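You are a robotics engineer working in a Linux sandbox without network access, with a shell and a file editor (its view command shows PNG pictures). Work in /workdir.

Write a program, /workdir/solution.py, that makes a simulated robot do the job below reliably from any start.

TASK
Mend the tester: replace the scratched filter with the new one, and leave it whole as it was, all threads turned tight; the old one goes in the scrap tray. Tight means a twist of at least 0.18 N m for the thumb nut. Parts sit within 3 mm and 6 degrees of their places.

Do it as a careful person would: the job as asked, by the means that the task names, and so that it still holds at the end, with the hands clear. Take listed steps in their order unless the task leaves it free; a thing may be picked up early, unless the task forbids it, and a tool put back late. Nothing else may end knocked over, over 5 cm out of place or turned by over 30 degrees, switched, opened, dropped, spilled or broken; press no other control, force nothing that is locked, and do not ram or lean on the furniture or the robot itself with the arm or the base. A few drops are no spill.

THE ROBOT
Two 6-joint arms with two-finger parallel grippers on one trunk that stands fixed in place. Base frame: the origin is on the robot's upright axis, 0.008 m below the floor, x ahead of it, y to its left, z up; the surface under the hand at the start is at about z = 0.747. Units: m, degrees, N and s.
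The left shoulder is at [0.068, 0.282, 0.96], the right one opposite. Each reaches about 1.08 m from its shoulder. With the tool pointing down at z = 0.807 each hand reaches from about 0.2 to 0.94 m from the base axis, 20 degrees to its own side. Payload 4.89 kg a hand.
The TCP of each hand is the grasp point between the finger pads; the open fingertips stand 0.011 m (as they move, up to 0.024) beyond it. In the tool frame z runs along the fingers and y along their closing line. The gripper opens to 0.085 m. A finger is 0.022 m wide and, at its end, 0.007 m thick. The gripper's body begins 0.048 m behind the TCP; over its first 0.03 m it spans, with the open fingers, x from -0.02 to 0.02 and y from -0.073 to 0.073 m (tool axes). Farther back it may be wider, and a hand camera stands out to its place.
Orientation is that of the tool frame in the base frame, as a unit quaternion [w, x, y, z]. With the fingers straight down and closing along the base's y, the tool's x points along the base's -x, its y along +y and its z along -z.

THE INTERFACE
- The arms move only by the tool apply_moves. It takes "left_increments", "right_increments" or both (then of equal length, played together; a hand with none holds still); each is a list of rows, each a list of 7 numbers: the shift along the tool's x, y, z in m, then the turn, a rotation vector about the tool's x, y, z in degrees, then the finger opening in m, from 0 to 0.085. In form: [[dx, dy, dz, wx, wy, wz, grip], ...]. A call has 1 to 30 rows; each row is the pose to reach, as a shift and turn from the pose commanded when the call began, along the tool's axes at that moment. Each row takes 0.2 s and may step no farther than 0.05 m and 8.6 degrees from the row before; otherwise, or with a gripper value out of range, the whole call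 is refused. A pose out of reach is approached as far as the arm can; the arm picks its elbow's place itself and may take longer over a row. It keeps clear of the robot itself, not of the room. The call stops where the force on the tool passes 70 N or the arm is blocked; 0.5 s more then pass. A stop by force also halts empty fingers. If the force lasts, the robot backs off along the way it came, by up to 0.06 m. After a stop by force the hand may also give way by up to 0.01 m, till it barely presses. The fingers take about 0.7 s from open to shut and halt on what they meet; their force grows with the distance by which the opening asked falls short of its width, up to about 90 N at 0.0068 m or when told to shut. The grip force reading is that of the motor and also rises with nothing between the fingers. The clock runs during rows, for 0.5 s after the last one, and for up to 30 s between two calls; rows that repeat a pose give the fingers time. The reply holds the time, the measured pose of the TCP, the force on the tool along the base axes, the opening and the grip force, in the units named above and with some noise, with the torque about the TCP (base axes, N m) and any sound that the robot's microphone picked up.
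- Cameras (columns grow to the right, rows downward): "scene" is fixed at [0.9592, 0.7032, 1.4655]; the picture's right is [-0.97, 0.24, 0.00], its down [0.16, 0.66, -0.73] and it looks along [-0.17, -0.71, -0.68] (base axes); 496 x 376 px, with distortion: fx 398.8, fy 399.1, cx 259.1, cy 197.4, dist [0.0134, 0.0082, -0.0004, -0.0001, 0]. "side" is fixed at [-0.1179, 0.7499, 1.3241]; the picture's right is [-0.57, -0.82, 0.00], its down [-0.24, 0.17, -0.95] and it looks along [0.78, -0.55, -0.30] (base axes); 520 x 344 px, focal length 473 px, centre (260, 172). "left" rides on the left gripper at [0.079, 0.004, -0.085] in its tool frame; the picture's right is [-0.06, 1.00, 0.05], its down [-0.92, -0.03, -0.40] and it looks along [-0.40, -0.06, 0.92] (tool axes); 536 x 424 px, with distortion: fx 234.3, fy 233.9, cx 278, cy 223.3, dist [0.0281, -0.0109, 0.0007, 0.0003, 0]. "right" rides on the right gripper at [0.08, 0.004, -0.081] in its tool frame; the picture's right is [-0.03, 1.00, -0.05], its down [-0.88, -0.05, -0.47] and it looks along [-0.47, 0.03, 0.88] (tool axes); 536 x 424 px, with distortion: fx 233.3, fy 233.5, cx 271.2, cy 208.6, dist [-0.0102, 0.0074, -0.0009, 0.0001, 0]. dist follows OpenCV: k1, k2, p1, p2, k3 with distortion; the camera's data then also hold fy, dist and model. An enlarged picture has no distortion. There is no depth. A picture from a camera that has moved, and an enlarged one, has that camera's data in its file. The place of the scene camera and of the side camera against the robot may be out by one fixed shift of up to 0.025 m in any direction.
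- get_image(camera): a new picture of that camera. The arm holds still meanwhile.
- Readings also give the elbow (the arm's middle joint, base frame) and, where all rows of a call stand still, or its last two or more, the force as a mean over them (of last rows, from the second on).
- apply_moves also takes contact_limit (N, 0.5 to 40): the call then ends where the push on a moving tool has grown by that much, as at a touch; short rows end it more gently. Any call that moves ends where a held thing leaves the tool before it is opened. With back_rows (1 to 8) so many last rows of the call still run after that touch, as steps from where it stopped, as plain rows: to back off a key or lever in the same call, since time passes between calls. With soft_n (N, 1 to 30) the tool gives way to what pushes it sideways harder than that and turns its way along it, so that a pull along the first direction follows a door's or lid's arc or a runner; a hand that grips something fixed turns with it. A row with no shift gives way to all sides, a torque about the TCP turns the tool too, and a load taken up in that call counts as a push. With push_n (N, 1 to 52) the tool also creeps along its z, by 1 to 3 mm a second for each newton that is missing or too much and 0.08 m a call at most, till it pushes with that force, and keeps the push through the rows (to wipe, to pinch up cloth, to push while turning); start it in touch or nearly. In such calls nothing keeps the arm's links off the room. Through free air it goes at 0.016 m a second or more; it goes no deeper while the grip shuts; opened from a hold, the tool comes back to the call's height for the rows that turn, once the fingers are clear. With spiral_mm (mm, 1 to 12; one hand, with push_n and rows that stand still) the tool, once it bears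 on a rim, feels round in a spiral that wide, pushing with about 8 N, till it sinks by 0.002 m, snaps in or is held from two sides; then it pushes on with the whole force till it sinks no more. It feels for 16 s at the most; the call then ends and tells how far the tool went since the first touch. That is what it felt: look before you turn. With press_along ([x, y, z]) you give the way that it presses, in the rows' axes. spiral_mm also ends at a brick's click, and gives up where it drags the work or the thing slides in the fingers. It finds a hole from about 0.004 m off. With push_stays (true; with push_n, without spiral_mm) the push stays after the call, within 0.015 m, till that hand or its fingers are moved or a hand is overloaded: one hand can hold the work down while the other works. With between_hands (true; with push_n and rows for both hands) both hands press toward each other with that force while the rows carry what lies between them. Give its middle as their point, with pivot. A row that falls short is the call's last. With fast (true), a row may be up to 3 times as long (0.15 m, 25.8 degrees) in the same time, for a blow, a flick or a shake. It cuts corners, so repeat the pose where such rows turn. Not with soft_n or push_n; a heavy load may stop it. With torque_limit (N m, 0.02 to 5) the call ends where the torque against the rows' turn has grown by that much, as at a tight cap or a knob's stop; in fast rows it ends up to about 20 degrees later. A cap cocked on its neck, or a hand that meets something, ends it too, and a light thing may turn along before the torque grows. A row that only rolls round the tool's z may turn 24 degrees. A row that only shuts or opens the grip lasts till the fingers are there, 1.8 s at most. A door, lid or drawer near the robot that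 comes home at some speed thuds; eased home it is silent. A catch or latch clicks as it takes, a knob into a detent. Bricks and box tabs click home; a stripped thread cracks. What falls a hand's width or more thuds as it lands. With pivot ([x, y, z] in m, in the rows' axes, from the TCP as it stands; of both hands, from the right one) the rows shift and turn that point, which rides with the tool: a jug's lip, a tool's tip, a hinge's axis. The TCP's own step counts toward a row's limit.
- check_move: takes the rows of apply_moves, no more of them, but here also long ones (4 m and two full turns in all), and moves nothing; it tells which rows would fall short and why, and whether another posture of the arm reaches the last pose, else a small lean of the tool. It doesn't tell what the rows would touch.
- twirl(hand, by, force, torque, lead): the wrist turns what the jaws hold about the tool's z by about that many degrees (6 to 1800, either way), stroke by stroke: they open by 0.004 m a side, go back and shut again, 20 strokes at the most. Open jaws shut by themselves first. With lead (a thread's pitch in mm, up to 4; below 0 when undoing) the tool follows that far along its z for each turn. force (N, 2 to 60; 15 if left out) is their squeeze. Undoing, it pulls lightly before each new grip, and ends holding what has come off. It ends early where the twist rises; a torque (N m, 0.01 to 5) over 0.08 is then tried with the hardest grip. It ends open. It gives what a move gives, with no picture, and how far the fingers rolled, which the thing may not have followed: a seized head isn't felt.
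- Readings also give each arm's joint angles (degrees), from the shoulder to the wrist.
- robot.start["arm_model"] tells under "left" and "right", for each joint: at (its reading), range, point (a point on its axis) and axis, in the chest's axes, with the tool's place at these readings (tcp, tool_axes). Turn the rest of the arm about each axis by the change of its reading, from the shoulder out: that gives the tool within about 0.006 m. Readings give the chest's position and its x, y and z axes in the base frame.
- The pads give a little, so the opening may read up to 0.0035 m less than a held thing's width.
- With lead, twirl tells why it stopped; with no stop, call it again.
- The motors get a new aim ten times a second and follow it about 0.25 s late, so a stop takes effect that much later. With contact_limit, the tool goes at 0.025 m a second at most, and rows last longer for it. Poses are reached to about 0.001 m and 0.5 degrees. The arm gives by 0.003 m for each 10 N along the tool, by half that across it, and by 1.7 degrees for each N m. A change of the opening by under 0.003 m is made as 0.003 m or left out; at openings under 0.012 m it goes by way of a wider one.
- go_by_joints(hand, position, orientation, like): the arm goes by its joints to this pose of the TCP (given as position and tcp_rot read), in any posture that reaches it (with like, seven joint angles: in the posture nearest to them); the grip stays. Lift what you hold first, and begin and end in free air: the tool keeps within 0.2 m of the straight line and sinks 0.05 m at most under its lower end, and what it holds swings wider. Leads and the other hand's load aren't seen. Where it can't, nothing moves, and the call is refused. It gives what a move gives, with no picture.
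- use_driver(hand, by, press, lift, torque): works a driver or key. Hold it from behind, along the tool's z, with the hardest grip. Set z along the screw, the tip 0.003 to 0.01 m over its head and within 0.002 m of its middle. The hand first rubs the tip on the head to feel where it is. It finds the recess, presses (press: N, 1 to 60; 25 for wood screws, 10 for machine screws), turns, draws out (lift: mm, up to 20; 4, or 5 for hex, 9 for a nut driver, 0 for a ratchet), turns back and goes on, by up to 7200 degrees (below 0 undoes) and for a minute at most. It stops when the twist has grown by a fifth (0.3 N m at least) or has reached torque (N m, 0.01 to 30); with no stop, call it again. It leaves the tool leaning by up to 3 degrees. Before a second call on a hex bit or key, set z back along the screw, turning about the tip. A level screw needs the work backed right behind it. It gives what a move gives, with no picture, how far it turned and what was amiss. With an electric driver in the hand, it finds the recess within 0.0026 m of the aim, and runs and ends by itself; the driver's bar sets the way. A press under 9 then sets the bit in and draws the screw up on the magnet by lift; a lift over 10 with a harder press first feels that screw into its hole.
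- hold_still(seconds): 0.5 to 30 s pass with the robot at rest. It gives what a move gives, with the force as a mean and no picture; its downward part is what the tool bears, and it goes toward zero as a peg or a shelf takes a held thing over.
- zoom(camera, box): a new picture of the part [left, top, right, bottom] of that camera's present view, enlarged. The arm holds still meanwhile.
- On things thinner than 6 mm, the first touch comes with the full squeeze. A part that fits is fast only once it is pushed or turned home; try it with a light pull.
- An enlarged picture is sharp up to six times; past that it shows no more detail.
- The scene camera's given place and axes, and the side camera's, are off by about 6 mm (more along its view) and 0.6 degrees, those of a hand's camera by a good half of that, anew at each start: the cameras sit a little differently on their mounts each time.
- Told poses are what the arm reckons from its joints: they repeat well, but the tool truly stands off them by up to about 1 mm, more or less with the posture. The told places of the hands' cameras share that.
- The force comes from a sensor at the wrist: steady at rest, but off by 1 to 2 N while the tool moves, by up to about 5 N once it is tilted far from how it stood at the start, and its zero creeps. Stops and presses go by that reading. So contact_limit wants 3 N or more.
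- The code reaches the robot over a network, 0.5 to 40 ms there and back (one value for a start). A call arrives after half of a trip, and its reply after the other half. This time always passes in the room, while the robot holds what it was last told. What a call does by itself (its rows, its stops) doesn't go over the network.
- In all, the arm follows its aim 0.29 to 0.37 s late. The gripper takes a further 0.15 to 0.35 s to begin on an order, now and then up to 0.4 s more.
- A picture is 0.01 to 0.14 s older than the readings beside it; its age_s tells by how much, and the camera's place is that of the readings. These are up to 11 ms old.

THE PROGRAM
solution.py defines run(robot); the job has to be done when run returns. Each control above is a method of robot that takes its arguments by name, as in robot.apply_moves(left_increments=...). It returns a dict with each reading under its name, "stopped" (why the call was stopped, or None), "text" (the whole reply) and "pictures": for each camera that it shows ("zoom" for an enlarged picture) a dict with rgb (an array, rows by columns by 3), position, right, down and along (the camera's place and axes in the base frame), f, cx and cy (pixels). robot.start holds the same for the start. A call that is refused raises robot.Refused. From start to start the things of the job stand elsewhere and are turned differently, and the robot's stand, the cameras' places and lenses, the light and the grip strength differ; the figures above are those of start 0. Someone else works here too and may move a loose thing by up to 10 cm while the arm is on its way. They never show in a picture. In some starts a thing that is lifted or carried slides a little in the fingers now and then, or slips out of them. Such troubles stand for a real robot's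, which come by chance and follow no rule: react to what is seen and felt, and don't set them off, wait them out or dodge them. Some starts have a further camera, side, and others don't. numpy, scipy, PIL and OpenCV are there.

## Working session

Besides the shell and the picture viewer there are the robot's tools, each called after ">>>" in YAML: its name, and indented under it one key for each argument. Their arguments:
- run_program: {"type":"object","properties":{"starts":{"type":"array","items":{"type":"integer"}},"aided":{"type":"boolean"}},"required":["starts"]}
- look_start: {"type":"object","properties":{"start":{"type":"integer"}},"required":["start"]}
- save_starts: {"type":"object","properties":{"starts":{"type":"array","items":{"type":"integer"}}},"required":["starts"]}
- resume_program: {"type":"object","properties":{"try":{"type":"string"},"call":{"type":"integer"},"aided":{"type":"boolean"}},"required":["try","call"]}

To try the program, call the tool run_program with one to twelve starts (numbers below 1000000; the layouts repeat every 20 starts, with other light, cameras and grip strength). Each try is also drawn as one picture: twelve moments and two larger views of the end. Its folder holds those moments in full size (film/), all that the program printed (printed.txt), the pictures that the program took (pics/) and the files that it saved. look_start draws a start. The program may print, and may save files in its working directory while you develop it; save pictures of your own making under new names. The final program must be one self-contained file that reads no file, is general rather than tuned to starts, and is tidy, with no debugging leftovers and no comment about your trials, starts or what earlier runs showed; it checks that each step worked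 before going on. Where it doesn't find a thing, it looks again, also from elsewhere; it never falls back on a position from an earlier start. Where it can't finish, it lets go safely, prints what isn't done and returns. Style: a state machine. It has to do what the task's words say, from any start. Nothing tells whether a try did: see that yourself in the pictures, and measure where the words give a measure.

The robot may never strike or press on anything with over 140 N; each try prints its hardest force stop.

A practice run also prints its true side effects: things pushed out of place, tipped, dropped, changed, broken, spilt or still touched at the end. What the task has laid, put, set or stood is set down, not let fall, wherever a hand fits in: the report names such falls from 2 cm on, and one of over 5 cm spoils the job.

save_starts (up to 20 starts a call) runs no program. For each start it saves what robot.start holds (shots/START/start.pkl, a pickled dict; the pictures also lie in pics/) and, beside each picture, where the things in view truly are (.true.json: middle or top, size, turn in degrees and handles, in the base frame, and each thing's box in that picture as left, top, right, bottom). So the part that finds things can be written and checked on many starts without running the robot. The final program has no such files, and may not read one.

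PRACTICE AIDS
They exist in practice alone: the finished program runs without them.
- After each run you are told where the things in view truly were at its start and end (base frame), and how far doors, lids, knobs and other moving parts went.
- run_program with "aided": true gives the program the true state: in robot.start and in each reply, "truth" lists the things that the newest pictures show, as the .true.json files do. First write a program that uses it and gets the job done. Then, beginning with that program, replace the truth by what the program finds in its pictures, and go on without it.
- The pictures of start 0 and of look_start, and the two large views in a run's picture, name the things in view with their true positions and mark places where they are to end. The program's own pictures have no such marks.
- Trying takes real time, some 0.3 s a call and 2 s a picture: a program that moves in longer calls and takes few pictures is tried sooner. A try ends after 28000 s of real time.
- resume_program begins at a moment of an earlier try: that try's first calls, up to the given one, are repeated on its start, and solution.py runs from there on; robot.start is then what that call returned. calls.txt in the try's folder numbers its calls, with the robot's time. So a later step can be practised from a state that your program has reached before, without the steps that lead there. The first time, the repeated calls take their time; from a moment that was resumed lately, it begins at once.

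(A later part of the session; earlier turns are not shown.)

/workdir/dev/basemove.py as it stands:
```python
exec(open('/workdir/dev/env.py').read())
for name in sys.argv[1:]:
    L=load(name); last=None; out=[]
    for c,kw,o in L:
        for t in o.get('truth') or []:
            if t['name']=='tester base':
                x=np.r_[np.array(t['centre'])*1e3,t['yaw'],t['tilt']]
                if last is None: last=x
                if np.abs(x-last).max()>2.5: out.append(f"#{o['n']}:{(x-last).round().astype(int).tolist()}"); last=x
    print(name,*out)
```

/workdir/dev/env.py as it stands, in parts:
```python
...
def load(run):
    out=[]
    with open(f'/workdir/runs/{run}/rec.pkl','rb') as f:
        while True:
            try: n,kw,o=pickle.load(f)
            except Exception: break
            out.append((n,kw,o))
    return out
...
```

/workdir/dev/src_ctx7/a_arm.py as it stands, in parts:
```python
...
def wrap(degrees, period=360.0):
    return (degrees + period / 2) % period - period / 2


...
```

View /workdir/runs/032_start143/film.png

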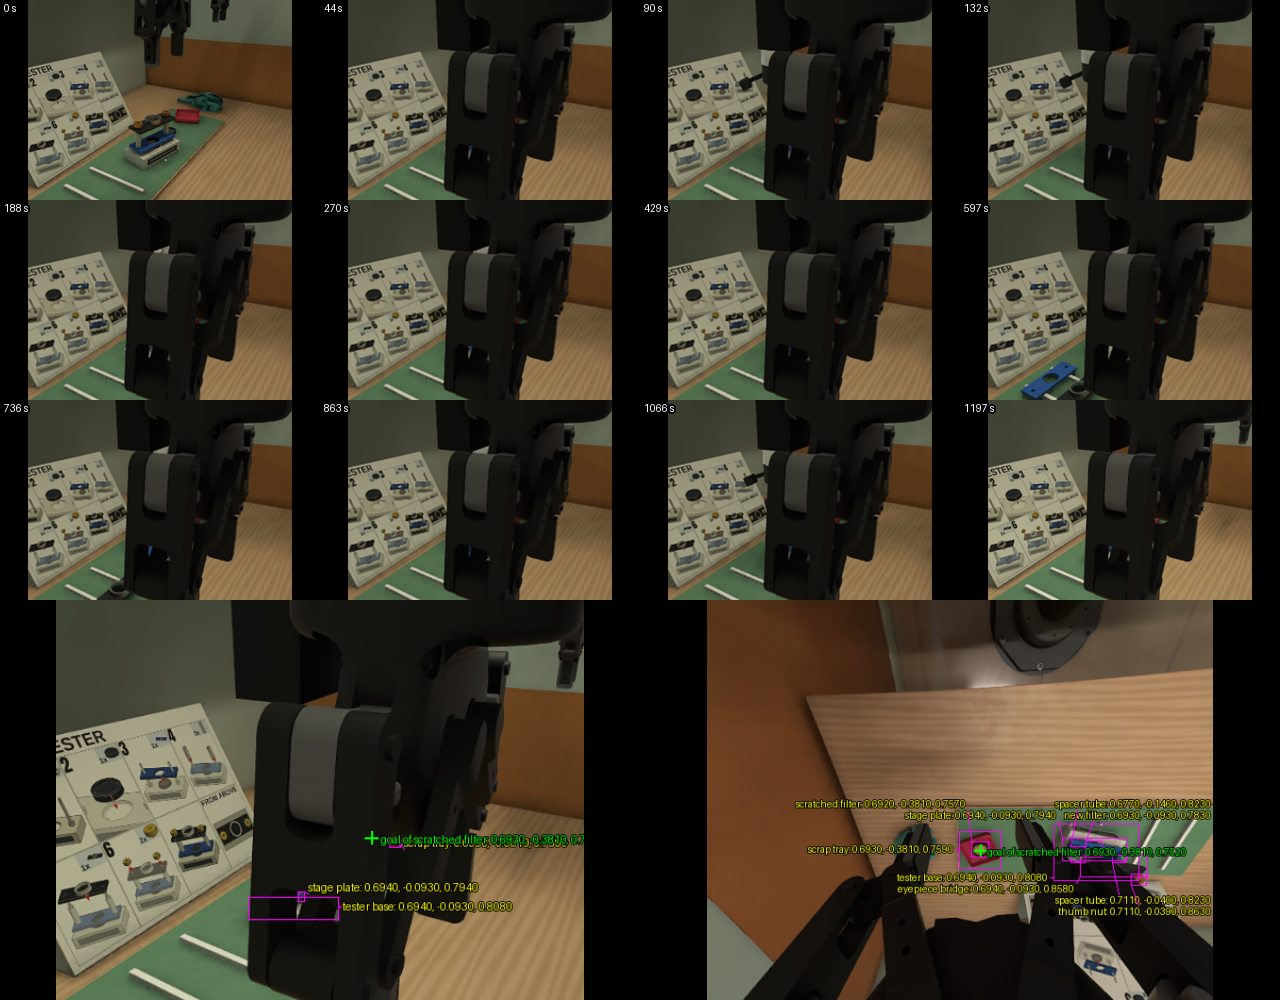

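```bash
cd /workdir && sed -n '1095,1150p' runs/032_start143/log.txt | cut -c1-230; cat > dev/nutyaw.py <<'EOF'
exec(open('/workdir/dev/env.py').read())
for name in sys.argv[1:]:
    L=load(name); rows=[]
    for c,kw,o in L[-45:]:
        T=o.get('truth') or []
        b=[t for t in T if t['name']=='tester base']; n=sorted([t for t in T if t['name']=='thumb nut'],key=lambda t:t['centre'][1])
        if b and n:
            row=(b[0]['yaw'],[round(wrap(t['yaw']-b[0]['yaw'])) for t in n],[round((t['centre'][2]-b[0]['centre'][2])*1e3,1) for t in n])
            if not rows or rows[-1][1:]!=row: rows.append((o['n'],*row))
    print(name); [print('  ',r) for r in rows[-6:]]
EOF
python dev/nutyaw.py 032_start143 032_start149 032_start147 032_start159 032_start180 032_start162
```

```text
   #633 t=1159.5 r n=1 [0.0 0.0 0.0|0 0 2|16.2] 703.6 -34.9 882.3 F -1.8 -1.1 11.8 Tz 0.18 w 25.0 93.6 j 43
   #634 t=1160.5 r n=1 [0.0 0.0 0.0|0 0 2|16.2] 703.6 -34.9 882.3 F -1.9 -0.7 11.9 Tz 0.21 w 25.0 93.5 j 45
   #635 t=1161.4 r n=1 [0.0 0.0 0.0|0 0 2|16.2] 703.4 -34.8 882.4 F -1.7 -0.8 11.4 Tz 0.24 w 25.0 93.0 j 46
   #636 t=1162.3 r n=1 [0.0 0.0 0.0|0 0 2|16.2] 703.5 -34.8 882.4 F -2.0 -1.0 12.1 Tz 0.26 w 25.0 93.4 j 48
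   #637 t=1163.3 r n=1 [0.0 0.0 0.0|0 0 2|16.2] 703.5 -34.8 882.4 F -2.2 -0.6 11.6 Tz 0.29 w 25.0 93.2 j 49
   #638 t=1164.2 r n=1 [0.0 0.0 0.0|0 0 2|16.2] 703.5 -34.8 882.4 F -2.1 -0.6 11.1 Tz 0.31 w 25.0 93.5 j 51
twist 0.26 -0.1 6.0 [([0.704, -0.035, 0.863], 170.0, 0), ([0.675, -0.143, 0.863], 84.0, 0)] [([0.689, -0.089, 0.808], -105.0, 0)]
   #639 t=1165.3 r n=2 [0.0 0.0 -6.1|0 0 0|16.2] 703.7 -35.0 882.4 F 1.5 0.4 0.4 Tz 0.19 w 25.0 93.1 j 51
STATE RELEASE thumb nut @639
   #640 t=1166.5 r n=1 [0.0 0.0 0.0|0 0 0|33.2] 703.7 -34.9 882.5 F 0.71 0.39 -0.16 Tz 0.0 w 33.3 0.4 j 52
   #641 t=1167.6 r n=2 [0.1 0.0 -14.4|-0 -0 -0|33.2] 703.6 -35.0 896.9 F 0.4 0.7 -0.3 Tz -0.01 w 33.3 0.1 j 52
STATE VERIFY thumb nut @641
   #642 t=1169.3 r n=5 [0.1 0.0 -25.0|0 0 0|33.2] 703.4 -35.2 922.3 F 0.15 0.44 -0.37 Tz -0.02 w 33.3 0.1 j 52
   #643 zoom right [119, 124, 327, 288]
tester [690.5749 -90.151  747.7106] -102.43
tester [689.3305 -88.8699 747.7106] -105.2 0.85
   #644 zoom right [227, 175, 334, 260]
check thumb nut [-1.96 -0.11 -0.1 ] 0.94 1.0 1.0
STATE CHOOSE thumb nut @644 err [-0.3  0.1 -0. ] tilt 0
STATE APPROACH eyepiece bridge @644
plan right STAND [ 0.      0.     16.0673] (-122.10105652851598, array([0., 0., 0.])) (-122.10105652851598, array([0., 0., 0.])) [ 0.6893 -0.0889  0.8486]
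   #645 t=1173.1 r n=13 [-15.6 -53.5 6.1|-0 -0 74|33.2] 689.3 -88.8 915.9 F 0.43 1.23 -0.18 Tz 0.0 w 33.3 0.3 j 122
   #646 get_image right
   #647 zoom right [142, 95, 400, 299]
tester [689.3305 -88.8699 747.7106] -105.2
tester [689.5153 -89.3098 747.7106] -105.25 0.81
   #648 zoom right [155, 107, 388, 291]
check eyepiece bridge [0.25 0.1  0.  ] 0.91 0.89 0.62
STATE GRASP eyepiece bridge @648 err [-0.2 -0.2 -0.1] tilt 0
   #649 t=1174.8 r n=1 [0.0 0.0 0.0|0 0 0|60.3] 689.3 -88.8 915.8 F 0.4 1.28 -0.11 Tz 0.0 w 60.2 0.3 j 122
   #650 t=1176.2 r n=3 [-0.2 0.5 23.4|-0 -0 0|60.3] 689.4 -89.4 892.6 F 0.2 0.6 0.3 Tz 0.01 w 60.2 0.1 j 122
   #651 t=1178.3 r n=7 [0.1 0.1 27.8|-0 -0 0|60.3] cont=4.800000000000001 689.6 -89.1 864.5 F 0.5 0.4 0.7 Tz 0.02 w 60.2 0.4 j 122
   #652 t=1179.6 r n=3 [0.0 0.0 0.0|0 0 0|60.3] 689.6 -89.1 864.6 F 0.61 0.45 0.6 Tz 0.02 w 60.2 0.4 j 122
   #653 t=1181.1 r n=1 [0.0 0.0 0.0|0 0 0|46.8] 689.8 -89.2 864.8 F 0.92 0.28 0.63 Tz 0.01 w 52.5 55.2 j 122
STATE STRAIGHTEN eyepiece bridge @653
   #654 t=1182.8 r n=1 [0.0 0.0 0.0|0 0 0|43.3] 689.8 -89.2 864.9 F 0.58 0.29 0.38 Tz 0.0 w 52.5 93.7 j 122
   #655 t=1183.9 r n=2 [0.0 -0.0 -3.5|0 0 0|43.3] 689.7 -89.1 865.8 F 0.4 0.3 -5.8 Tz 0.04 w 52.5 93.4 j 122
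   #656 t=1186.0 r n=7 [-2.4 5.0 -0.0|-0 0 3|43.3] cont=8.0 694.1 -92.9 866.1 F 0.23 1.0 -5.85 Tz 0.0 w 52.5 93.7 j 124
   #657 t=1187.8 r n=5 [-0.0 0.0 3.5|0 0 0|43.3] 694.3 -92.9 865.1 F -0.6 -0.6 0.4 Tz 0.01 w 52.5 93.5 j 124
STATE RELEASE eyepiece bridge @657
   #658 t=1189.1 r n=1 [0.0 0.0 0.0|0 0 0|60.3] 694.3 -92.9 865.1 F -0.09 0.4 0.02 Tz -0.01 w 60.8 0.1 j 125
   #659 t=1190.4 r n=3 [0.0 0.0 -27.5|-0 -0 -0|60.3] 694.1 -92.7 891.9 F 0.4 0.6 -0.3 Tz -0.01 w 60.8 0.1 j 125
STATE VERIFY eyepiece bridge @659
   #660 t=1192.2 r n=5 [0.0 0.0 -25.0|0 0 0|60.3] 694.2 -92.8 917.1 F 0.12 0.44 -0.29 Tz -0.02 w 60.8 0.4 j 125
   #661 zoom right [143, 95, 399, 298]
tester [694.4495 -92.8253 747.7106] -107.7
tester [693.9433 -92.5097 747.7106] -107.71 0.73
   #662 zoom right [154, 106, 387, 290]
check eyepiece bridge [0.38 0.03 0.  ] 0.92 0.88 0.81
STATE CHOOSE eyepiece bridge @662 err [ 0.2  0.5 -0.1] tilt 0
STATE WITHDRAW None @662
   #663 t=1196.9 r n=18 [-373.4 -187.3 -163.9|0 -0 -108|60.3] 400.6 -389.3 1081.2 F 0.22 0.4 -0.3 Tz 0.0 w 60.8 0.0 j -18
real time 1958 cpu 44
032_start143
   (636, -105.0, [-171, -82], [55.0, 55.0])
   (637, -105.0, [-171, -84], [55.0, 55.0])
   (638, -105.0, [-171, -85], [55.0, 55.0])
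   (655, -105.0, [-171, -85], [56.0, 56.0])
   (656, -107.0, [-171, -86], [55.0, 55.0])
   (658, -108.0, [-171, -85], [55.0, 55.0])
032_start149
   (637, -104.0, [121, -103], [55.0, 55.0])
   (638, -104.0, [121, -104], [55.0, 55.0])
   (639, -104.0, [121, -105], [55.0, 55.0])
   (640, -104.0, [121, -106], [55.0, 55.0])
   (641, -104.0, [122, -105], [55.0, 55.0])
   (657, -92.0, [121, -106], [55.0, 55.0])
032_start147
   (548, -112.0, [39, 18], [57.0, 57.0])
   (549, -112.0, [39, 16], [57.0, 57.0])
   (550, -112.0, [39, 15], [57.0, 57.0])
   (551, -112.0, [39, 13], [57.0, 57.0])
   (552, -113.0, [40, 13], [57.0, 57.0])
   (570, -111.0, [39, 12], [57.0, 57.0])
032_start159
   (567, -71.0, [108, 108], [59.0, 59.0])
   (568, -71.0, [107, 107], [59.0, 59.0])
   (569, -72.0, [108, 107], [59.0, 59.0])
   (584, -71.0, [107, 106], [59.0, 59.0])
   (585, -71.0, [107, 107], [59.0, 59.0])
   (586, -68.0, [108, 107], [59.0, 59.0])
032_start180
   (626, -103.0, [-8, -65], [56.0, 56.0])
   (627, -103.0, [-8, -66], [56.0, 56.0])
   (628, -103.0, [-8, -68], [56.0, 56.0])
   (629, -103.0, [-8, -69], [56.0, 56.0])
   (647, -102.0, [-7, -68], [56.0, 56.0])
   (649, -101.0, [-8, -69], [56.0, 56.0])
032_start162
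   (587, -104.0, [-167, -9], [58.0, 58.0])
   (588, -104.0, [-167, -11], [58.0, 58.0])
   (589, -104.0, [-167, -12], [58.0, 58.0])
   (590, -104.0, [-167, -13], [58.0, 58.0])
   (591, -104.0, [-167, -15], [58.0, 58.0])
   (592, -104.0, [-167, -16], [58.0, 58.0])
```

```bash
cd /workdir && grep -v "^   #[0-9]* t=" runs/032_start162/log.txt | sed -n '/STATE APPROACH stage plate/,/STATE APPROACH spacer tube @3/p' | cut -c1-220 | head -150
```

```text
STATE APPROACH stage plate @204
plan right BENCH [ 0.      0.     15.3278] (-106.21008319952959, array([0., 0., 0.])) (-128.86110721807185, array([0., 0., 0.])) [0.8275 0.0549 0.7612]
   #207 get_image right
track scrap tray [-2.3  1.   0. ] 0.61 0.78 0.21
track thumb nut [-0.2 -0.2  0. ] 0.94 0.86 1.0
track thumb nut [0. 0. 0.] 0.0 0.0 0.0
track eyepiece bridge [0. 0. 0.] 0.0 0.0 0.0
track spacer tube [1.6 1.7 0. ] 0.67 0.62 0.27
track spacer tube [-0.1  0.3  0. ] 0.56 0.76 1.0
track new filter [ 2.7 -7.5  0. ] 0.73 0.98 0.87
   #208 zoom right [125, 77, 404, 297]
tester [ 640.2475 -255.1444  751.412 ] -103.17
tester [ 640.7038 -254.9417  751.412 ] -103.18 0.87
   #209 zoom right [158, 83, 373, 253]
check stage plate [-0.01 -0.14  0.  ] 0.93 0.89 0.78
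STATE GRASP stage plate @209 err [ 0.7 -0.1 -0.9] tilt 0
STATE LIFT stage plate @214
STATE CARRY stage plate @216
   #220 get_image right
track thumb nut [-0.6  6.2  0. ] 0.08 0.04 1.0
track eyepiece bridge [-0.5 -0.3  0. ] 0.83 0.84 0.85
track spacer tube [0. 0. 0.] 0.0 0.0 0.0
track spacer tube [0. 0. 0.] 0.0 0.0 0.0
track new filter [0. 0. 0.] 0.0 0.0 0.0
   #221 zoom right [99, 89, 439, 358]
hold stage plate [-0.1 -0.  -0.2] 0.2 0.73
STATE SEARCH stage plate @221
   #225 zoom right [116, 31, 410, 263]
   #227 zoom right [77, 126, 285, 291]
   #229 zoom right [243, 126, 448, 288]
   #231 zoom right [117, 31, 411, 264]
   #233 zoom right [205, 108, 323, 201]
   #235 zoom right [141, 164, 248, 249]
   #237 zoom right [280, 162, 388, 246]
   #239 zoom right [207, 109, 324, 202]
guess [ 0.74  -0.307  0.759] 0.65 [ 0.74  -0.307  0.759] 1 0.75 0.8 1.0 [([0.74, -0.307, 0.759], -135.0, 0), ([0.556, -0.364, 0.759], 148.0, 0)]
STATE CARRY stage plate @239
   #241 get_image right
track eyepiece bridge [-0.1 -0.   0. ] 0.83 0.84 0.84
track spacer tube [0. 0. 0.] 0.0 0.0 0.0
track spacer tube [0. 0. 0.] 0.0 0.0 0.0
track new filter [0. 0. 0.] 0.0 0.0 0.0
   #242 zoom right [99, 89, 439, 358]
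hold stage plate [-0.1  0.  -0.2] 0.1 0.72
STATE SET_DOWN stage plate @242 err [ 0.4  0.6 -0.3] tilt 1
down [-0.3676  0.0459  0.3577]
STATE RELEASE stage plate @245
STATE VERIFY stage plate @247
   #249 zoom right [128, 87, 406, 307]
check stage plate [-0.12  0.12  0.  ] 0.86 0.93 0.98
STATE CHOOSE stage plate @249 err [-0.   0.  -0.9] tilt 0
STATE APPROACH scratched filter @249
plan right TRAY [ 0.      0.     25.4976] (28.768664991658653, array([0., 0., 0.])) (-9.322260366400911, array([0., 0., 0.])) [ 0.6516 -0.42    0.7554]
   #253 get_image right
track scrap tray [-0.8 -1.6  0. ] 0.82 0.91 1.0
track thumb nut [-0.2  0.1  0. ] 0.93 0.86 1.0
track thumb nut [-0.7 -0.4  0. ] 0.66 1.0 0.77
track spacer tube [-0.2  0.1  0. ] 0.18 0.76 0.54
track spacer tube [-0.5 -0.   0. ] 0.45 0.83 1.0
track new filter [ 2.2 -8.   0. ] 0.92 0.92 0.12
   #254 zoom right [120, 66, 399, 286]
tester [ 640.7038 -254.9417  751.412 ] -103.18
tester [ 640.1134 -254.9968  751.412 ] -103.13 0.78
   #255 zoom right [212, 134, 319, 219]
check scratched filter [-0.16 -0.27  0.  ] 0.88 0.88 0.95
STATE GRASP scratched filter @255 err [-0.  -0.3 -0. ] tilt 0
STATE PRY scratched filter @260
STATE LIFT scratched filter @262
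STATE CARRY scratched filter @264
   #268 get_image right
track scrap tray [-1.3 -0.2  0. ] 0.78 0.85 0.73
track thumb nut [0.2 0.3 0. ] 0.96 0.88 0.9
track thumb nut [0.5 0.7 0. ] 0.69 0.79 0.77
track eyepiece bridge [0. 0. 0.] 0.0 0.0 0.0
track spacer tube [0. 0. 0.] 0.0 0.0 0.0
track spacer tube [0. 0. 0.] 0.0 0.0 0.0
track stage plate [0. 0. 0.] 0.0 0.0 0.0
track new filter [ 2.6 -7.2  0. ] 0.78 0.6 1.0
   #269 zoom right [194, 184, 344, 302]
hold scratched filter [-0.   0.2  0.7] 0.5 0.71
STATE SET_DOWN scratched filter @269 err [ 0.4 -0.4 -0.4] tilt 0
down [0.3057 0.2282 0.4904]
STATE RELEASE scratched filter @272
STATE VERIFY scratched filter @274
   #276 zoom right [134, 97, 396, 304]
check scrap tray [ 1.15 -0.66  0.  ] 0.74 0.89 1.0
   #277 zoom right [207, 166, 329, 263]
check scratched filter [-0.12  0.37  0.  ] 0.7 0.77 1.0
STATE CHOOSE scratched filter @277 err [-0.1  0.5 -0.7] tilt 0
STATE APPROACH new filter @277
plan right SEAT [ 0.      0.     26.8699] (-18.925994246790083, array([0., 0., 0.])) (43.82072180933238, array([0., 0., 0.])) [ 0.6401 -0.255   0.7831]
   #279 get_image right
track scrap tray [0. 0. 0.] 0.0 0.0 0.0
track thumb nut [-0.5 -0.5  0. ] 0.96 0.88 1.0
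track thumb nut [0. 0. 0.] 0.0 0.0 0.0
track eyepiece bridge [0. 0. 0.] 0.0 0.0 0.0
track spacer tube [0. 0. 0.] 0.0 0.0 0.0
track spacer tube [0. 0. 0.] 0.0 0.0 0.0
track stage plate [0. 0. 0.] 0.0 0.0 0.0
   #280 zoom right [206, 164, 327, 259]
check new filter [ 2.24 -7.67  0.  ] 0.69 0.85 1.0
STATE CHOOSE new filter @280 err [ 0.4 -0.  -0.7] tilt 0
STATE APPROACH new filter @280
plan right SEAT [ 0.      0.     26.8699] (-18.34382758435072, array([0., 0., 0.])) (43.82072180933238, array([0., 0., 0.])) [ 0.6401 -0.255   0.7831]
   #282 get_image right
track scrap tray [0. 0. 0.] 0.0 0.0 0.0
track thumb nut [ 0.1 -0.2  0. ] 0.94 0.88 1.0
track thumb nut [0. 0. 0.] 0.0 0.0 0.0
track eyepiece bridge [0. 0. 0.] 0.0 0.0 0.0
track spacer tube [0. 0. 0.] 0.0 0.0 0.0
track spacer tube [0. 0. 0.] 0.0 0.0 0.0
track stage plate [0. 0. 0.] 0.0 0.0 0.0
   #283 zoom right [207, 165, 328, 260]
check new filter [ 0.12 -0.02  0.  ] 0.65 0.67 1.0
STATE GRASP new filter @283 err [ 0.6 -0.1 -0.7] tilt 0
STATE LIFT new filter @288
STATE CARRY new filter @289
   #291 get_image right
track scrap tray [ 0.5 -0.4  0. ] 0.81 0.93 0.76
track thumb nut [0.2 0.3 0. ] 0.82 0.91 1.0
track thumb nut [-0.8 -1.2  0. ] 0.69 1.0 0.57
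track spacer tube [-6.   2.3  0. ] 0.04 0.88 0.79
track spacer tube [-0.1 -0.6  0. ] 0.32 0.82 1.0
   #292 zoom right [194, 183, 343, 300]
hold new filter [ 0.2  0.  -0.4] 0.0 0.69
STATE SEARCH new filter @292
   #295 zoom right [116, 30, 411, 263]
   #297 zoom right [79, 127, 287, 291]
   #299 zoom right [243, 126, 448, 288]
   #301 zoom right [115, 30, 410, 263]
   #303 zoom right [203, 114, 325, 210]
   #305 zoom right [136, 171, 243, 256]
   #307 zoom right [285, 170, 392, 255]
   #309 zoom right [202, 112, 328, 212]
guess [ 0.714 -0.122  0.778] 0.7 [ 0.714 -0.122  0.778] 0 0.86 0.95 1.0 [([0.714, -0.123, 0.779], -91.0, 0), ([0.619, -0.122, 0.779], -45.0, 0)]
STATE CARRY new filter @309
   #312 get_image right
track scrap tray [ 0.  -0.2  0. ] 0.8 0.91 0.75
track thumb nut [0.2 0.2 0. ] 0.86 0.9 1.0
track thumb nut [-0.  -0.2  0. ] 0.76 1.0 0.55
track spacer tube [-0.3 -0.4  0. ] 0.35 0.82 1.0
   #313 zoom right [194, 182, 343, 300]
hold new filter [-0.1  0.  -0.4] 0.1 0.7
STATE INSERT new filter @313 err [ 0.1  0.4 -1.3] tilt 0
   #314 zoom right [105, 60, 407, 299]
tester [ 640.1134 -254.9968  751.412 ] -103.13
tester [ 640.2567 -255.235   751.412 ] -103.17 0.8
down [ 0.0798 -0.0327 -0.3438] -94.15311494777146
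STATE RELEASE new filter @320
STATE VERIFY new filter @322
```

```bash
cd /workdir && grep -v "^   #[0-9]* t=" runs/032_start143/log.txt | grep -B8 -A12 "STATE SEARCH" | cut -c1-200 | head -90;  grep -v "^   #[0-9]* t=" runs/032_start149/log.txt | grep -B8 -A12 "STATE SEARCH thumb" | cut -c1-200 | head -50
```

```text
   #127 zoom right [227, 201, 334, 286]
nut [ 0.29 -0.06 -0.86] 0.97
left 9.24
STATE LIFT thumb nut @129
STATE CARRY thumb nut @131
TROUBLE stopped on the way: stopped in row 1 (right hand): the held thing left the tool; the commanded pose is now the measured one
STATE RECOVER thumb nut @133 err [-0.5 -0.1  3.2] tilt 0
STATE CHOOSE thumb nut @135 err [-0.8  1.  20.4] tilt 0
STATE SEARCH thumb nut @135
   #137 zoom right [224, 163, 331, 248]
   #139 zoom right [140, 222, 247, 307]
   #141 zoom right [324, 209, 431, 294]
   #143 zoom right [224, 163, 331, 247]
seat 0.85 1.0 1.0
STATE CHOOSE thumb nut @143 err [-0.7 -0.1 -0.1] tilt 0
STATE APPROACH thumb nut @143
plan right BENCH [ 0.      0.     27.8198] (44.83552930219432, array([0., 0., 0.])) (-30.118257790136596, array([0., 0., 0.])) [ 0.6165 -0.0173  0.7477]
   #145 get_image right
track scrap tray [-2.  -0.4  0. ] 0.79 0.91 0.44
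track thumb nut [-0.   0.2  0. ] 1.0 1.0 0.76
track new filter [ 0.9 -0.2  0. ] 0.67 1.0 0.69
--
   #189 get_image right
track thumb nut [0. 0. 0.] 0.0 0.0 0.0
track thumb nut [-1.  -0.6  0. ] 0.54 0.88 0.8
track new filter [0. 0. 0.] 0.0 0.0 0.0
   #190 zoom right [147, 95, 395, 290]
tester [693.6261 -92.597  747.7106] -107.49
tester [692.9008 -93.8789 747.7106] -105.36 0.14
STATE CHOOSE eyepiece bridge @190 err [11.9 -3.9 -0.1] tilt 0
STATE SEARCH eyepiece bridge @190
   #193 get_image right
   #195 get_image right
   #197 get_image right
   #199 get_image right
seek_tester [(0.68, array([ 0.68 , -0.09 ,  0.748])), (0.69, array([ 0.68 , -0.09 ,  0.748])), (0.68, array([ 0.68 , -0.09 ,  0.748])), (0.33, array([ 0.681, -0.09 ,  0.748]))]
   #201 zoom right [158, 77, 412, 278]
   #203 zoom right [123, 171, 280, 294]
   #205 zoom right [281, 154, 448, 286]
   #207 zoom right [161, 86, 401, 275]
STATE CHOOSE eyepiece bridge @207 err [-0.6  0.1 -0.1] tilt 0
STATE APPROACH eyepiece bridge @207
plan right BENCH [ 0.      0.     16.0673] (-109.29232763235524, array([0., 0., 0.])) (-126.47652599856198, array([0., 0., 0.])) [0.6762 0.1066 0.7571]
--
STATE TIGHTEN thumb nut @526
twist 0.26 -0.1 10.5 [([0.597, -0.205, 0.755], 67.0, 0), ([0.679, -0.145, 0.863], 87.0, 0)] [([0.69, -0.09, 0.808], -102.0, 0)]
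STATE RELEASE thumb nut @550
STATE VERIFY thumb nut @552
   #554 zoom right [193, 34, 468, 251]
tester [679.2349 -88.5688 747.7106] -92.06
tester [681.3822 -88.5711 747.7106] -94.52 0.19
STATE CHOOSE thumb nut @554 err [0.1 0.1 0.1] tilt 0
STATE SEARCH thumb nut @554
   #556 get_image right
   #558 get_image right
   #560 get_image right
   #562 get_image right
seek_tester [(0.71, array([ 0.69 , -0.09 ,  0.748])), (0.71, array([ 0.69 , -0.09 ,  0.748])), (0.71, array([ 0.69 , -0.09 ,  0.748])), (0.32, array([ 0.691, -0.09 ,  0.748]))]
   #564 zoom right [158, 76, 411, 276]
   #566 zoom right [115, 165, 286, 300]
   #568 zoom right [276, 151, 449, 288]
   #570 zoom right [156, 79, 411, 281]
STATE CHOOSE thumb nut @570 err [0.2 0.2 0.1] tilt 0
STATE APPROACH thumb nut @570
plan right SEAT [ 0.      0.     27.8198] (1.149111421754327, array([0., 0., 0.])) (41.904677326397604, array([0., 0., 0.])) [ 0.7024 -0.0353  0.8561]
STATE TIGHTEN thumb nut @518
twist 0.39 0.5 10.5 [([0.782, -0.031, 0.767], 46.0, 0), ([0.871, 0.039, 0.875], 19.0, 0)] [([0.883, 0.094, 0.82], -103.0, 0)]
STATE RELEASE thumb nut @551
STATE VERIFY thumb nut @553
   #555 zoom left [130, 0, 475, 272]
tester [873.3213  96.5618 759.5272] -92.15
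tester [873.3982  97.7644 759.5272] -92.92 0.15
STATE CHOOSE thumb nut @555 err [0.3 0.6 0.1] tilt 0
STATE SEARCH thumb nut @555
   #557 get_image left
   #559 get_image left
   #561 get_image left
   #563 get_image left
seek_tester [(0.7, array([0.884, 0.094, 0.76 ])), (0.7, array([0.884, 0.094, 0.76 ])), (0.7, array([0.884, 0.094, 0.76 ])), (0.31, array([0.885, 0.094, 0.76 ]))]
   #565 zoom left [78, 31, 412, 296]
   #567 zoom left [9, 153, 232, 329]
   #569 zoom left [257, 148, 461, 309]
   #571 zoom left [51, 29, 397, 303]
STATE CHOOSE thumb nut @571 err [0.7 0.8 0.1] tilt 0
STATE APPROACH thumb nut @571
plan left SEAT [ 0.      0.     27.8232] (2.2980890346890135, array([0., 0., 0.])) (71.05651139703787, array([0., 0., 0.])) [0.8972 0.1491 0.8681]
```

```bash
cd /workdir && python dev/basemove.py $(ls runs | grep -E "^0(23|25|28|32)_") | cut -c1-250; grep -A8 "STATE UNSCREW" runs/032_start143/log.txt | cut -c1-200
```

```text
023_start100 #475:[-1, 3, 0, 0, 0] #514:[3, -1, 0, -3, 0] #516:[3, 0, 0, -3, 0] #519:[3, -1, 0, -3, 0] #521:[2, -1, 0, -3, 0] #524:[3, -1, 0, -3, 0] #583:[1, 0, 0, -3, 0]
023_start101 #118:[-2, 0, 0, 3, 0] #556:[1, 1, 0, -3, 0]
023_start102
023_start103
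023_start104
023_start105 #447:[-1, -4, 0, 0, 0]
023_start106
023_start107 #271:[-3, -2, 1, 1, 0]
023_start108
023_start109
025_start110
025_start111
025_start112
025_start113
025_start114 #533:[0, -1, 0, -3, 0]
025_start115
025_start116
025_start117
025_start118
025_start119
028_start139
028_start140
028_start141
028_start143 #460:[3, -1, 0, -3, 0] #474:[3, 0, 0, -3, 0] #478:[3, -3, 0, -3, 0] #560:[3, -1, 0, -2, 0]
028_start145 #571:[0, 1, 0, -4, 0] #573:[-3, -2, 0, 3, 0] #579:[0, 2, 0, -3, 0]
028_start147 #267:[-4, -2, 0, 0, 0] #276:[-3, -2, 0, 1, 0]
028_start149 #502:[2, 0, 0, -3, 0] #507:[3, 0, 0, -3, 0] #588:[1, 0, 0, -3, 0]
028_start159 #567:[-2, 1, 0, -3, 0] #574:[-3, -1, 0, -2, 0]
032_start143 #155:[-12, 6, 1, 20, 2] #158:[-1, -4, -1, -3, -2] #492:[-1, 3, 0, -1, 0] #537:[3, 0, 0, -2, 0] #540:[3, -1, 0, -3, 0] #544:[3, -1, 0, -3, 0] #588:[2, 0, 0, -3, 0] #656:[3, -3, 1, -4, 0]
032_start147 #267:[-3, 0, 0, 1, 0] #274:[-2, -3, 0, 0, 0] #552:[0, -1, 0, -3, 0] #570:[4, 5, 0, 2, 0]
032_start149 #534:[3, -2, 0, -3, 0] #540:[3, 1, 0, -3, 0] #542:[2, -1, 0, -3, 0] #551:[3, 0, 0, -2, 0] #657:[-11, 1, 0, 11, 0]
032_start159 #565:[-1, 1, 0, -3, 0] #586:[1, 0, 0, 3, 0]
032_start162
032_start180
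STATE UNSCREW thumb nut @26
   #27 t=61.0 r n=1 [0.0 0.0 0.0|0 0 0|16.2] 711.3 -39.6 883.6 F -0.08 0.09 0.38 Tz 0.02 w 25.0 90.3 j -37
   #28 t=62.1 r n=2 [0.0 0.0 4.0|0 0 0|16.2] 711.3 -39.6 883.6 F -1.6 -0.7 8.1 Tz 0.02 w 25.0 90.2 j -37
   #29 t=64.8 r n=10 [0.0 0.0 -0.0|0 0 -30|16.2] 711.2 -39.5 883.7 F -1.0 -0.3 8.1 Tz -0.03 w 25.0 90.0 j -66
   #30 t=65.9 r n=2 [0.0 0.0 -4.0|0 0 0|16.2] 711.2 -39.5 883.7 F 0.3 0.7 0.6 Tz -0.01 w 25.0 89.7 j -67
   #31 t=67.3 r n=1 [0.0 0.0 0.0|0 0 0|33.2] 711.2 -39.6 883.7 F 0.22 0.43 0.36 Tz -0.01 w 33.3 0.2 j -67
   #32 t=70.0 r n=10 [0.0 0.0 0.0|0 0 235|33.2] 711.3 -39.5 883.6 F 0.2 0.0 0.0 Tz 0.0 w 33.3 0.0 j 168
   #33 t=71.3 r n=1 [0.0 0.0 0.0|0 0 0|21.2] 711.3 -39.5 883.7 F 0.25 0.03 0.0 Tz 0.01 w 24.3 27.3 j 168
   #34 t=75.2 r n=15 [0.0 0.0 -1.2|0 0 -336|21.2] 711.0 -39.4 884.7 F 0.5 0.0 -0.1 Tz -0.02 w 24.3 27.7 j -168
--
STATE UNSCREW thumb nut @90
   #91 t=184.0 r n=1 [0.0 0.0 0.0|0 0 0|16.2] 676.7 -146.0 884.9 F -0.22 -0.15 1.98 Tz 0.01 w 25.3 91.8 j -45
   #92 t=185.2 r n=2 [0.0 0.0 4.0|0 0 0|16.2] 676.7 -146.0 884.9 F -1.4 -0.7 9.0 Tz 0.0 w 25.3 91.4 j -45
   #93 t=187.9 r n=10 [0.0 0.0 -0.0|0 0 -30|16.2] 676.6 -146.0 885.0 F -1.5 -0.9 10.8 Tz -0.02 w 25.3 91.7 j -75
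   #94 t=189.0 r n=2 [0.0 0.0 -4.0|0 0 0|16.2] 676.6 -146.0 885.0 F 0.4 -0.5 2.8 Tz -0.01 w 25.3 91.8 j -75
   #95 t=190.3 r n=1 [0.0 0.0 0.0|0 0 0|33.2] 676.5 -145.9 884.3 F 0.51 -0.13 0.72 Tz 0.01 w 33.6 0.0 j -75
   #96 t=193.3 r n=11 [0.0 0.0 0.0|0 0 243|33.2] 676.9 -145.8 884.6 F 0.3 0.1 -0.1 Tz 0.01 w 33.6 0.1 j 168
   #97 t=194.6 r n=1 [0.0 0.0 0.0|0 0 0|21.2] 676.9 -145.9 884.6 F -0.01 0.37 -0.12 Tz 0.0 w 25.3 36.1 j 168
   #98 t=198.3 r n=15 [0.0 0.0 -1.2|0 0 -336|21.2] 676.9 -146.1 885.5 F 0.8 0.4 -0.6 Tz -0.03 w 25.3 36.1 j -168
--
STATE UNSCREW thumb nut @152
   #153 t=307.5 r n=1 [0.0 0.0 0.0|0 0 0|16.2] 676.1 -145.9 890.4 F 0.05 0.1 -0.04 Tz 0.01 w 24.3 90.6 j -45
   #154 t=308.6 r n=2 [0.0 0.0 4.0|0 0 0|16.2] 676.1 -145.9 890.4 F -2.1 -0.7 8.2 Tz 0.01 w 24.3 90.7 j -45
   #155 t=311.3 r n=10 [0.0 0.0 -0.0|0 0 -30|16.2] 680.6 -144.9 892.0 F 8.7 3.2 7.2 Tz -1.32 w 25.0 91.1 j -73
   #156 t=312.5 r n=2 [0.0 0.0 -4.0|0 0 0|16.2] 679.2 -145.6 891.8 F 8.5 2.9 -0.3 Tz -0.87 w 25.0 91.3 j -74
   #157 t=314.6 r n=1 [0.0 0.0 0.0|0 0 0|33.2] 679.4 -145.2 891.7 F 0.81 0.52 -0.57 Tz 0.0 w 33.3 0.0 j -73
   #158 t=317.6 r n=11 [0.0 0.0 0.0|0 0 243|33.2] 676.6 -146.6 891.1 F -0.2 -0.2 -0.2 Tz 0.0 w 33.3 0.0 j 168
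   #159 t=319.1 r n=1 [0.0 0.0 0.0|0 0 0|21.2] 676.4 -146.6 891.4 F 0.28 -0.87 0.04 Tz -0.03 w 25.0 36.9 j 168
   #160 t=322.8 r n=15 [0.0 0.0 -1.2|0 0 -336|21.2] 676.4 -146.1 891.4 F 0.6 -1.8 0.3 Tz -0.01 w 25.0 36.2 j -168
```

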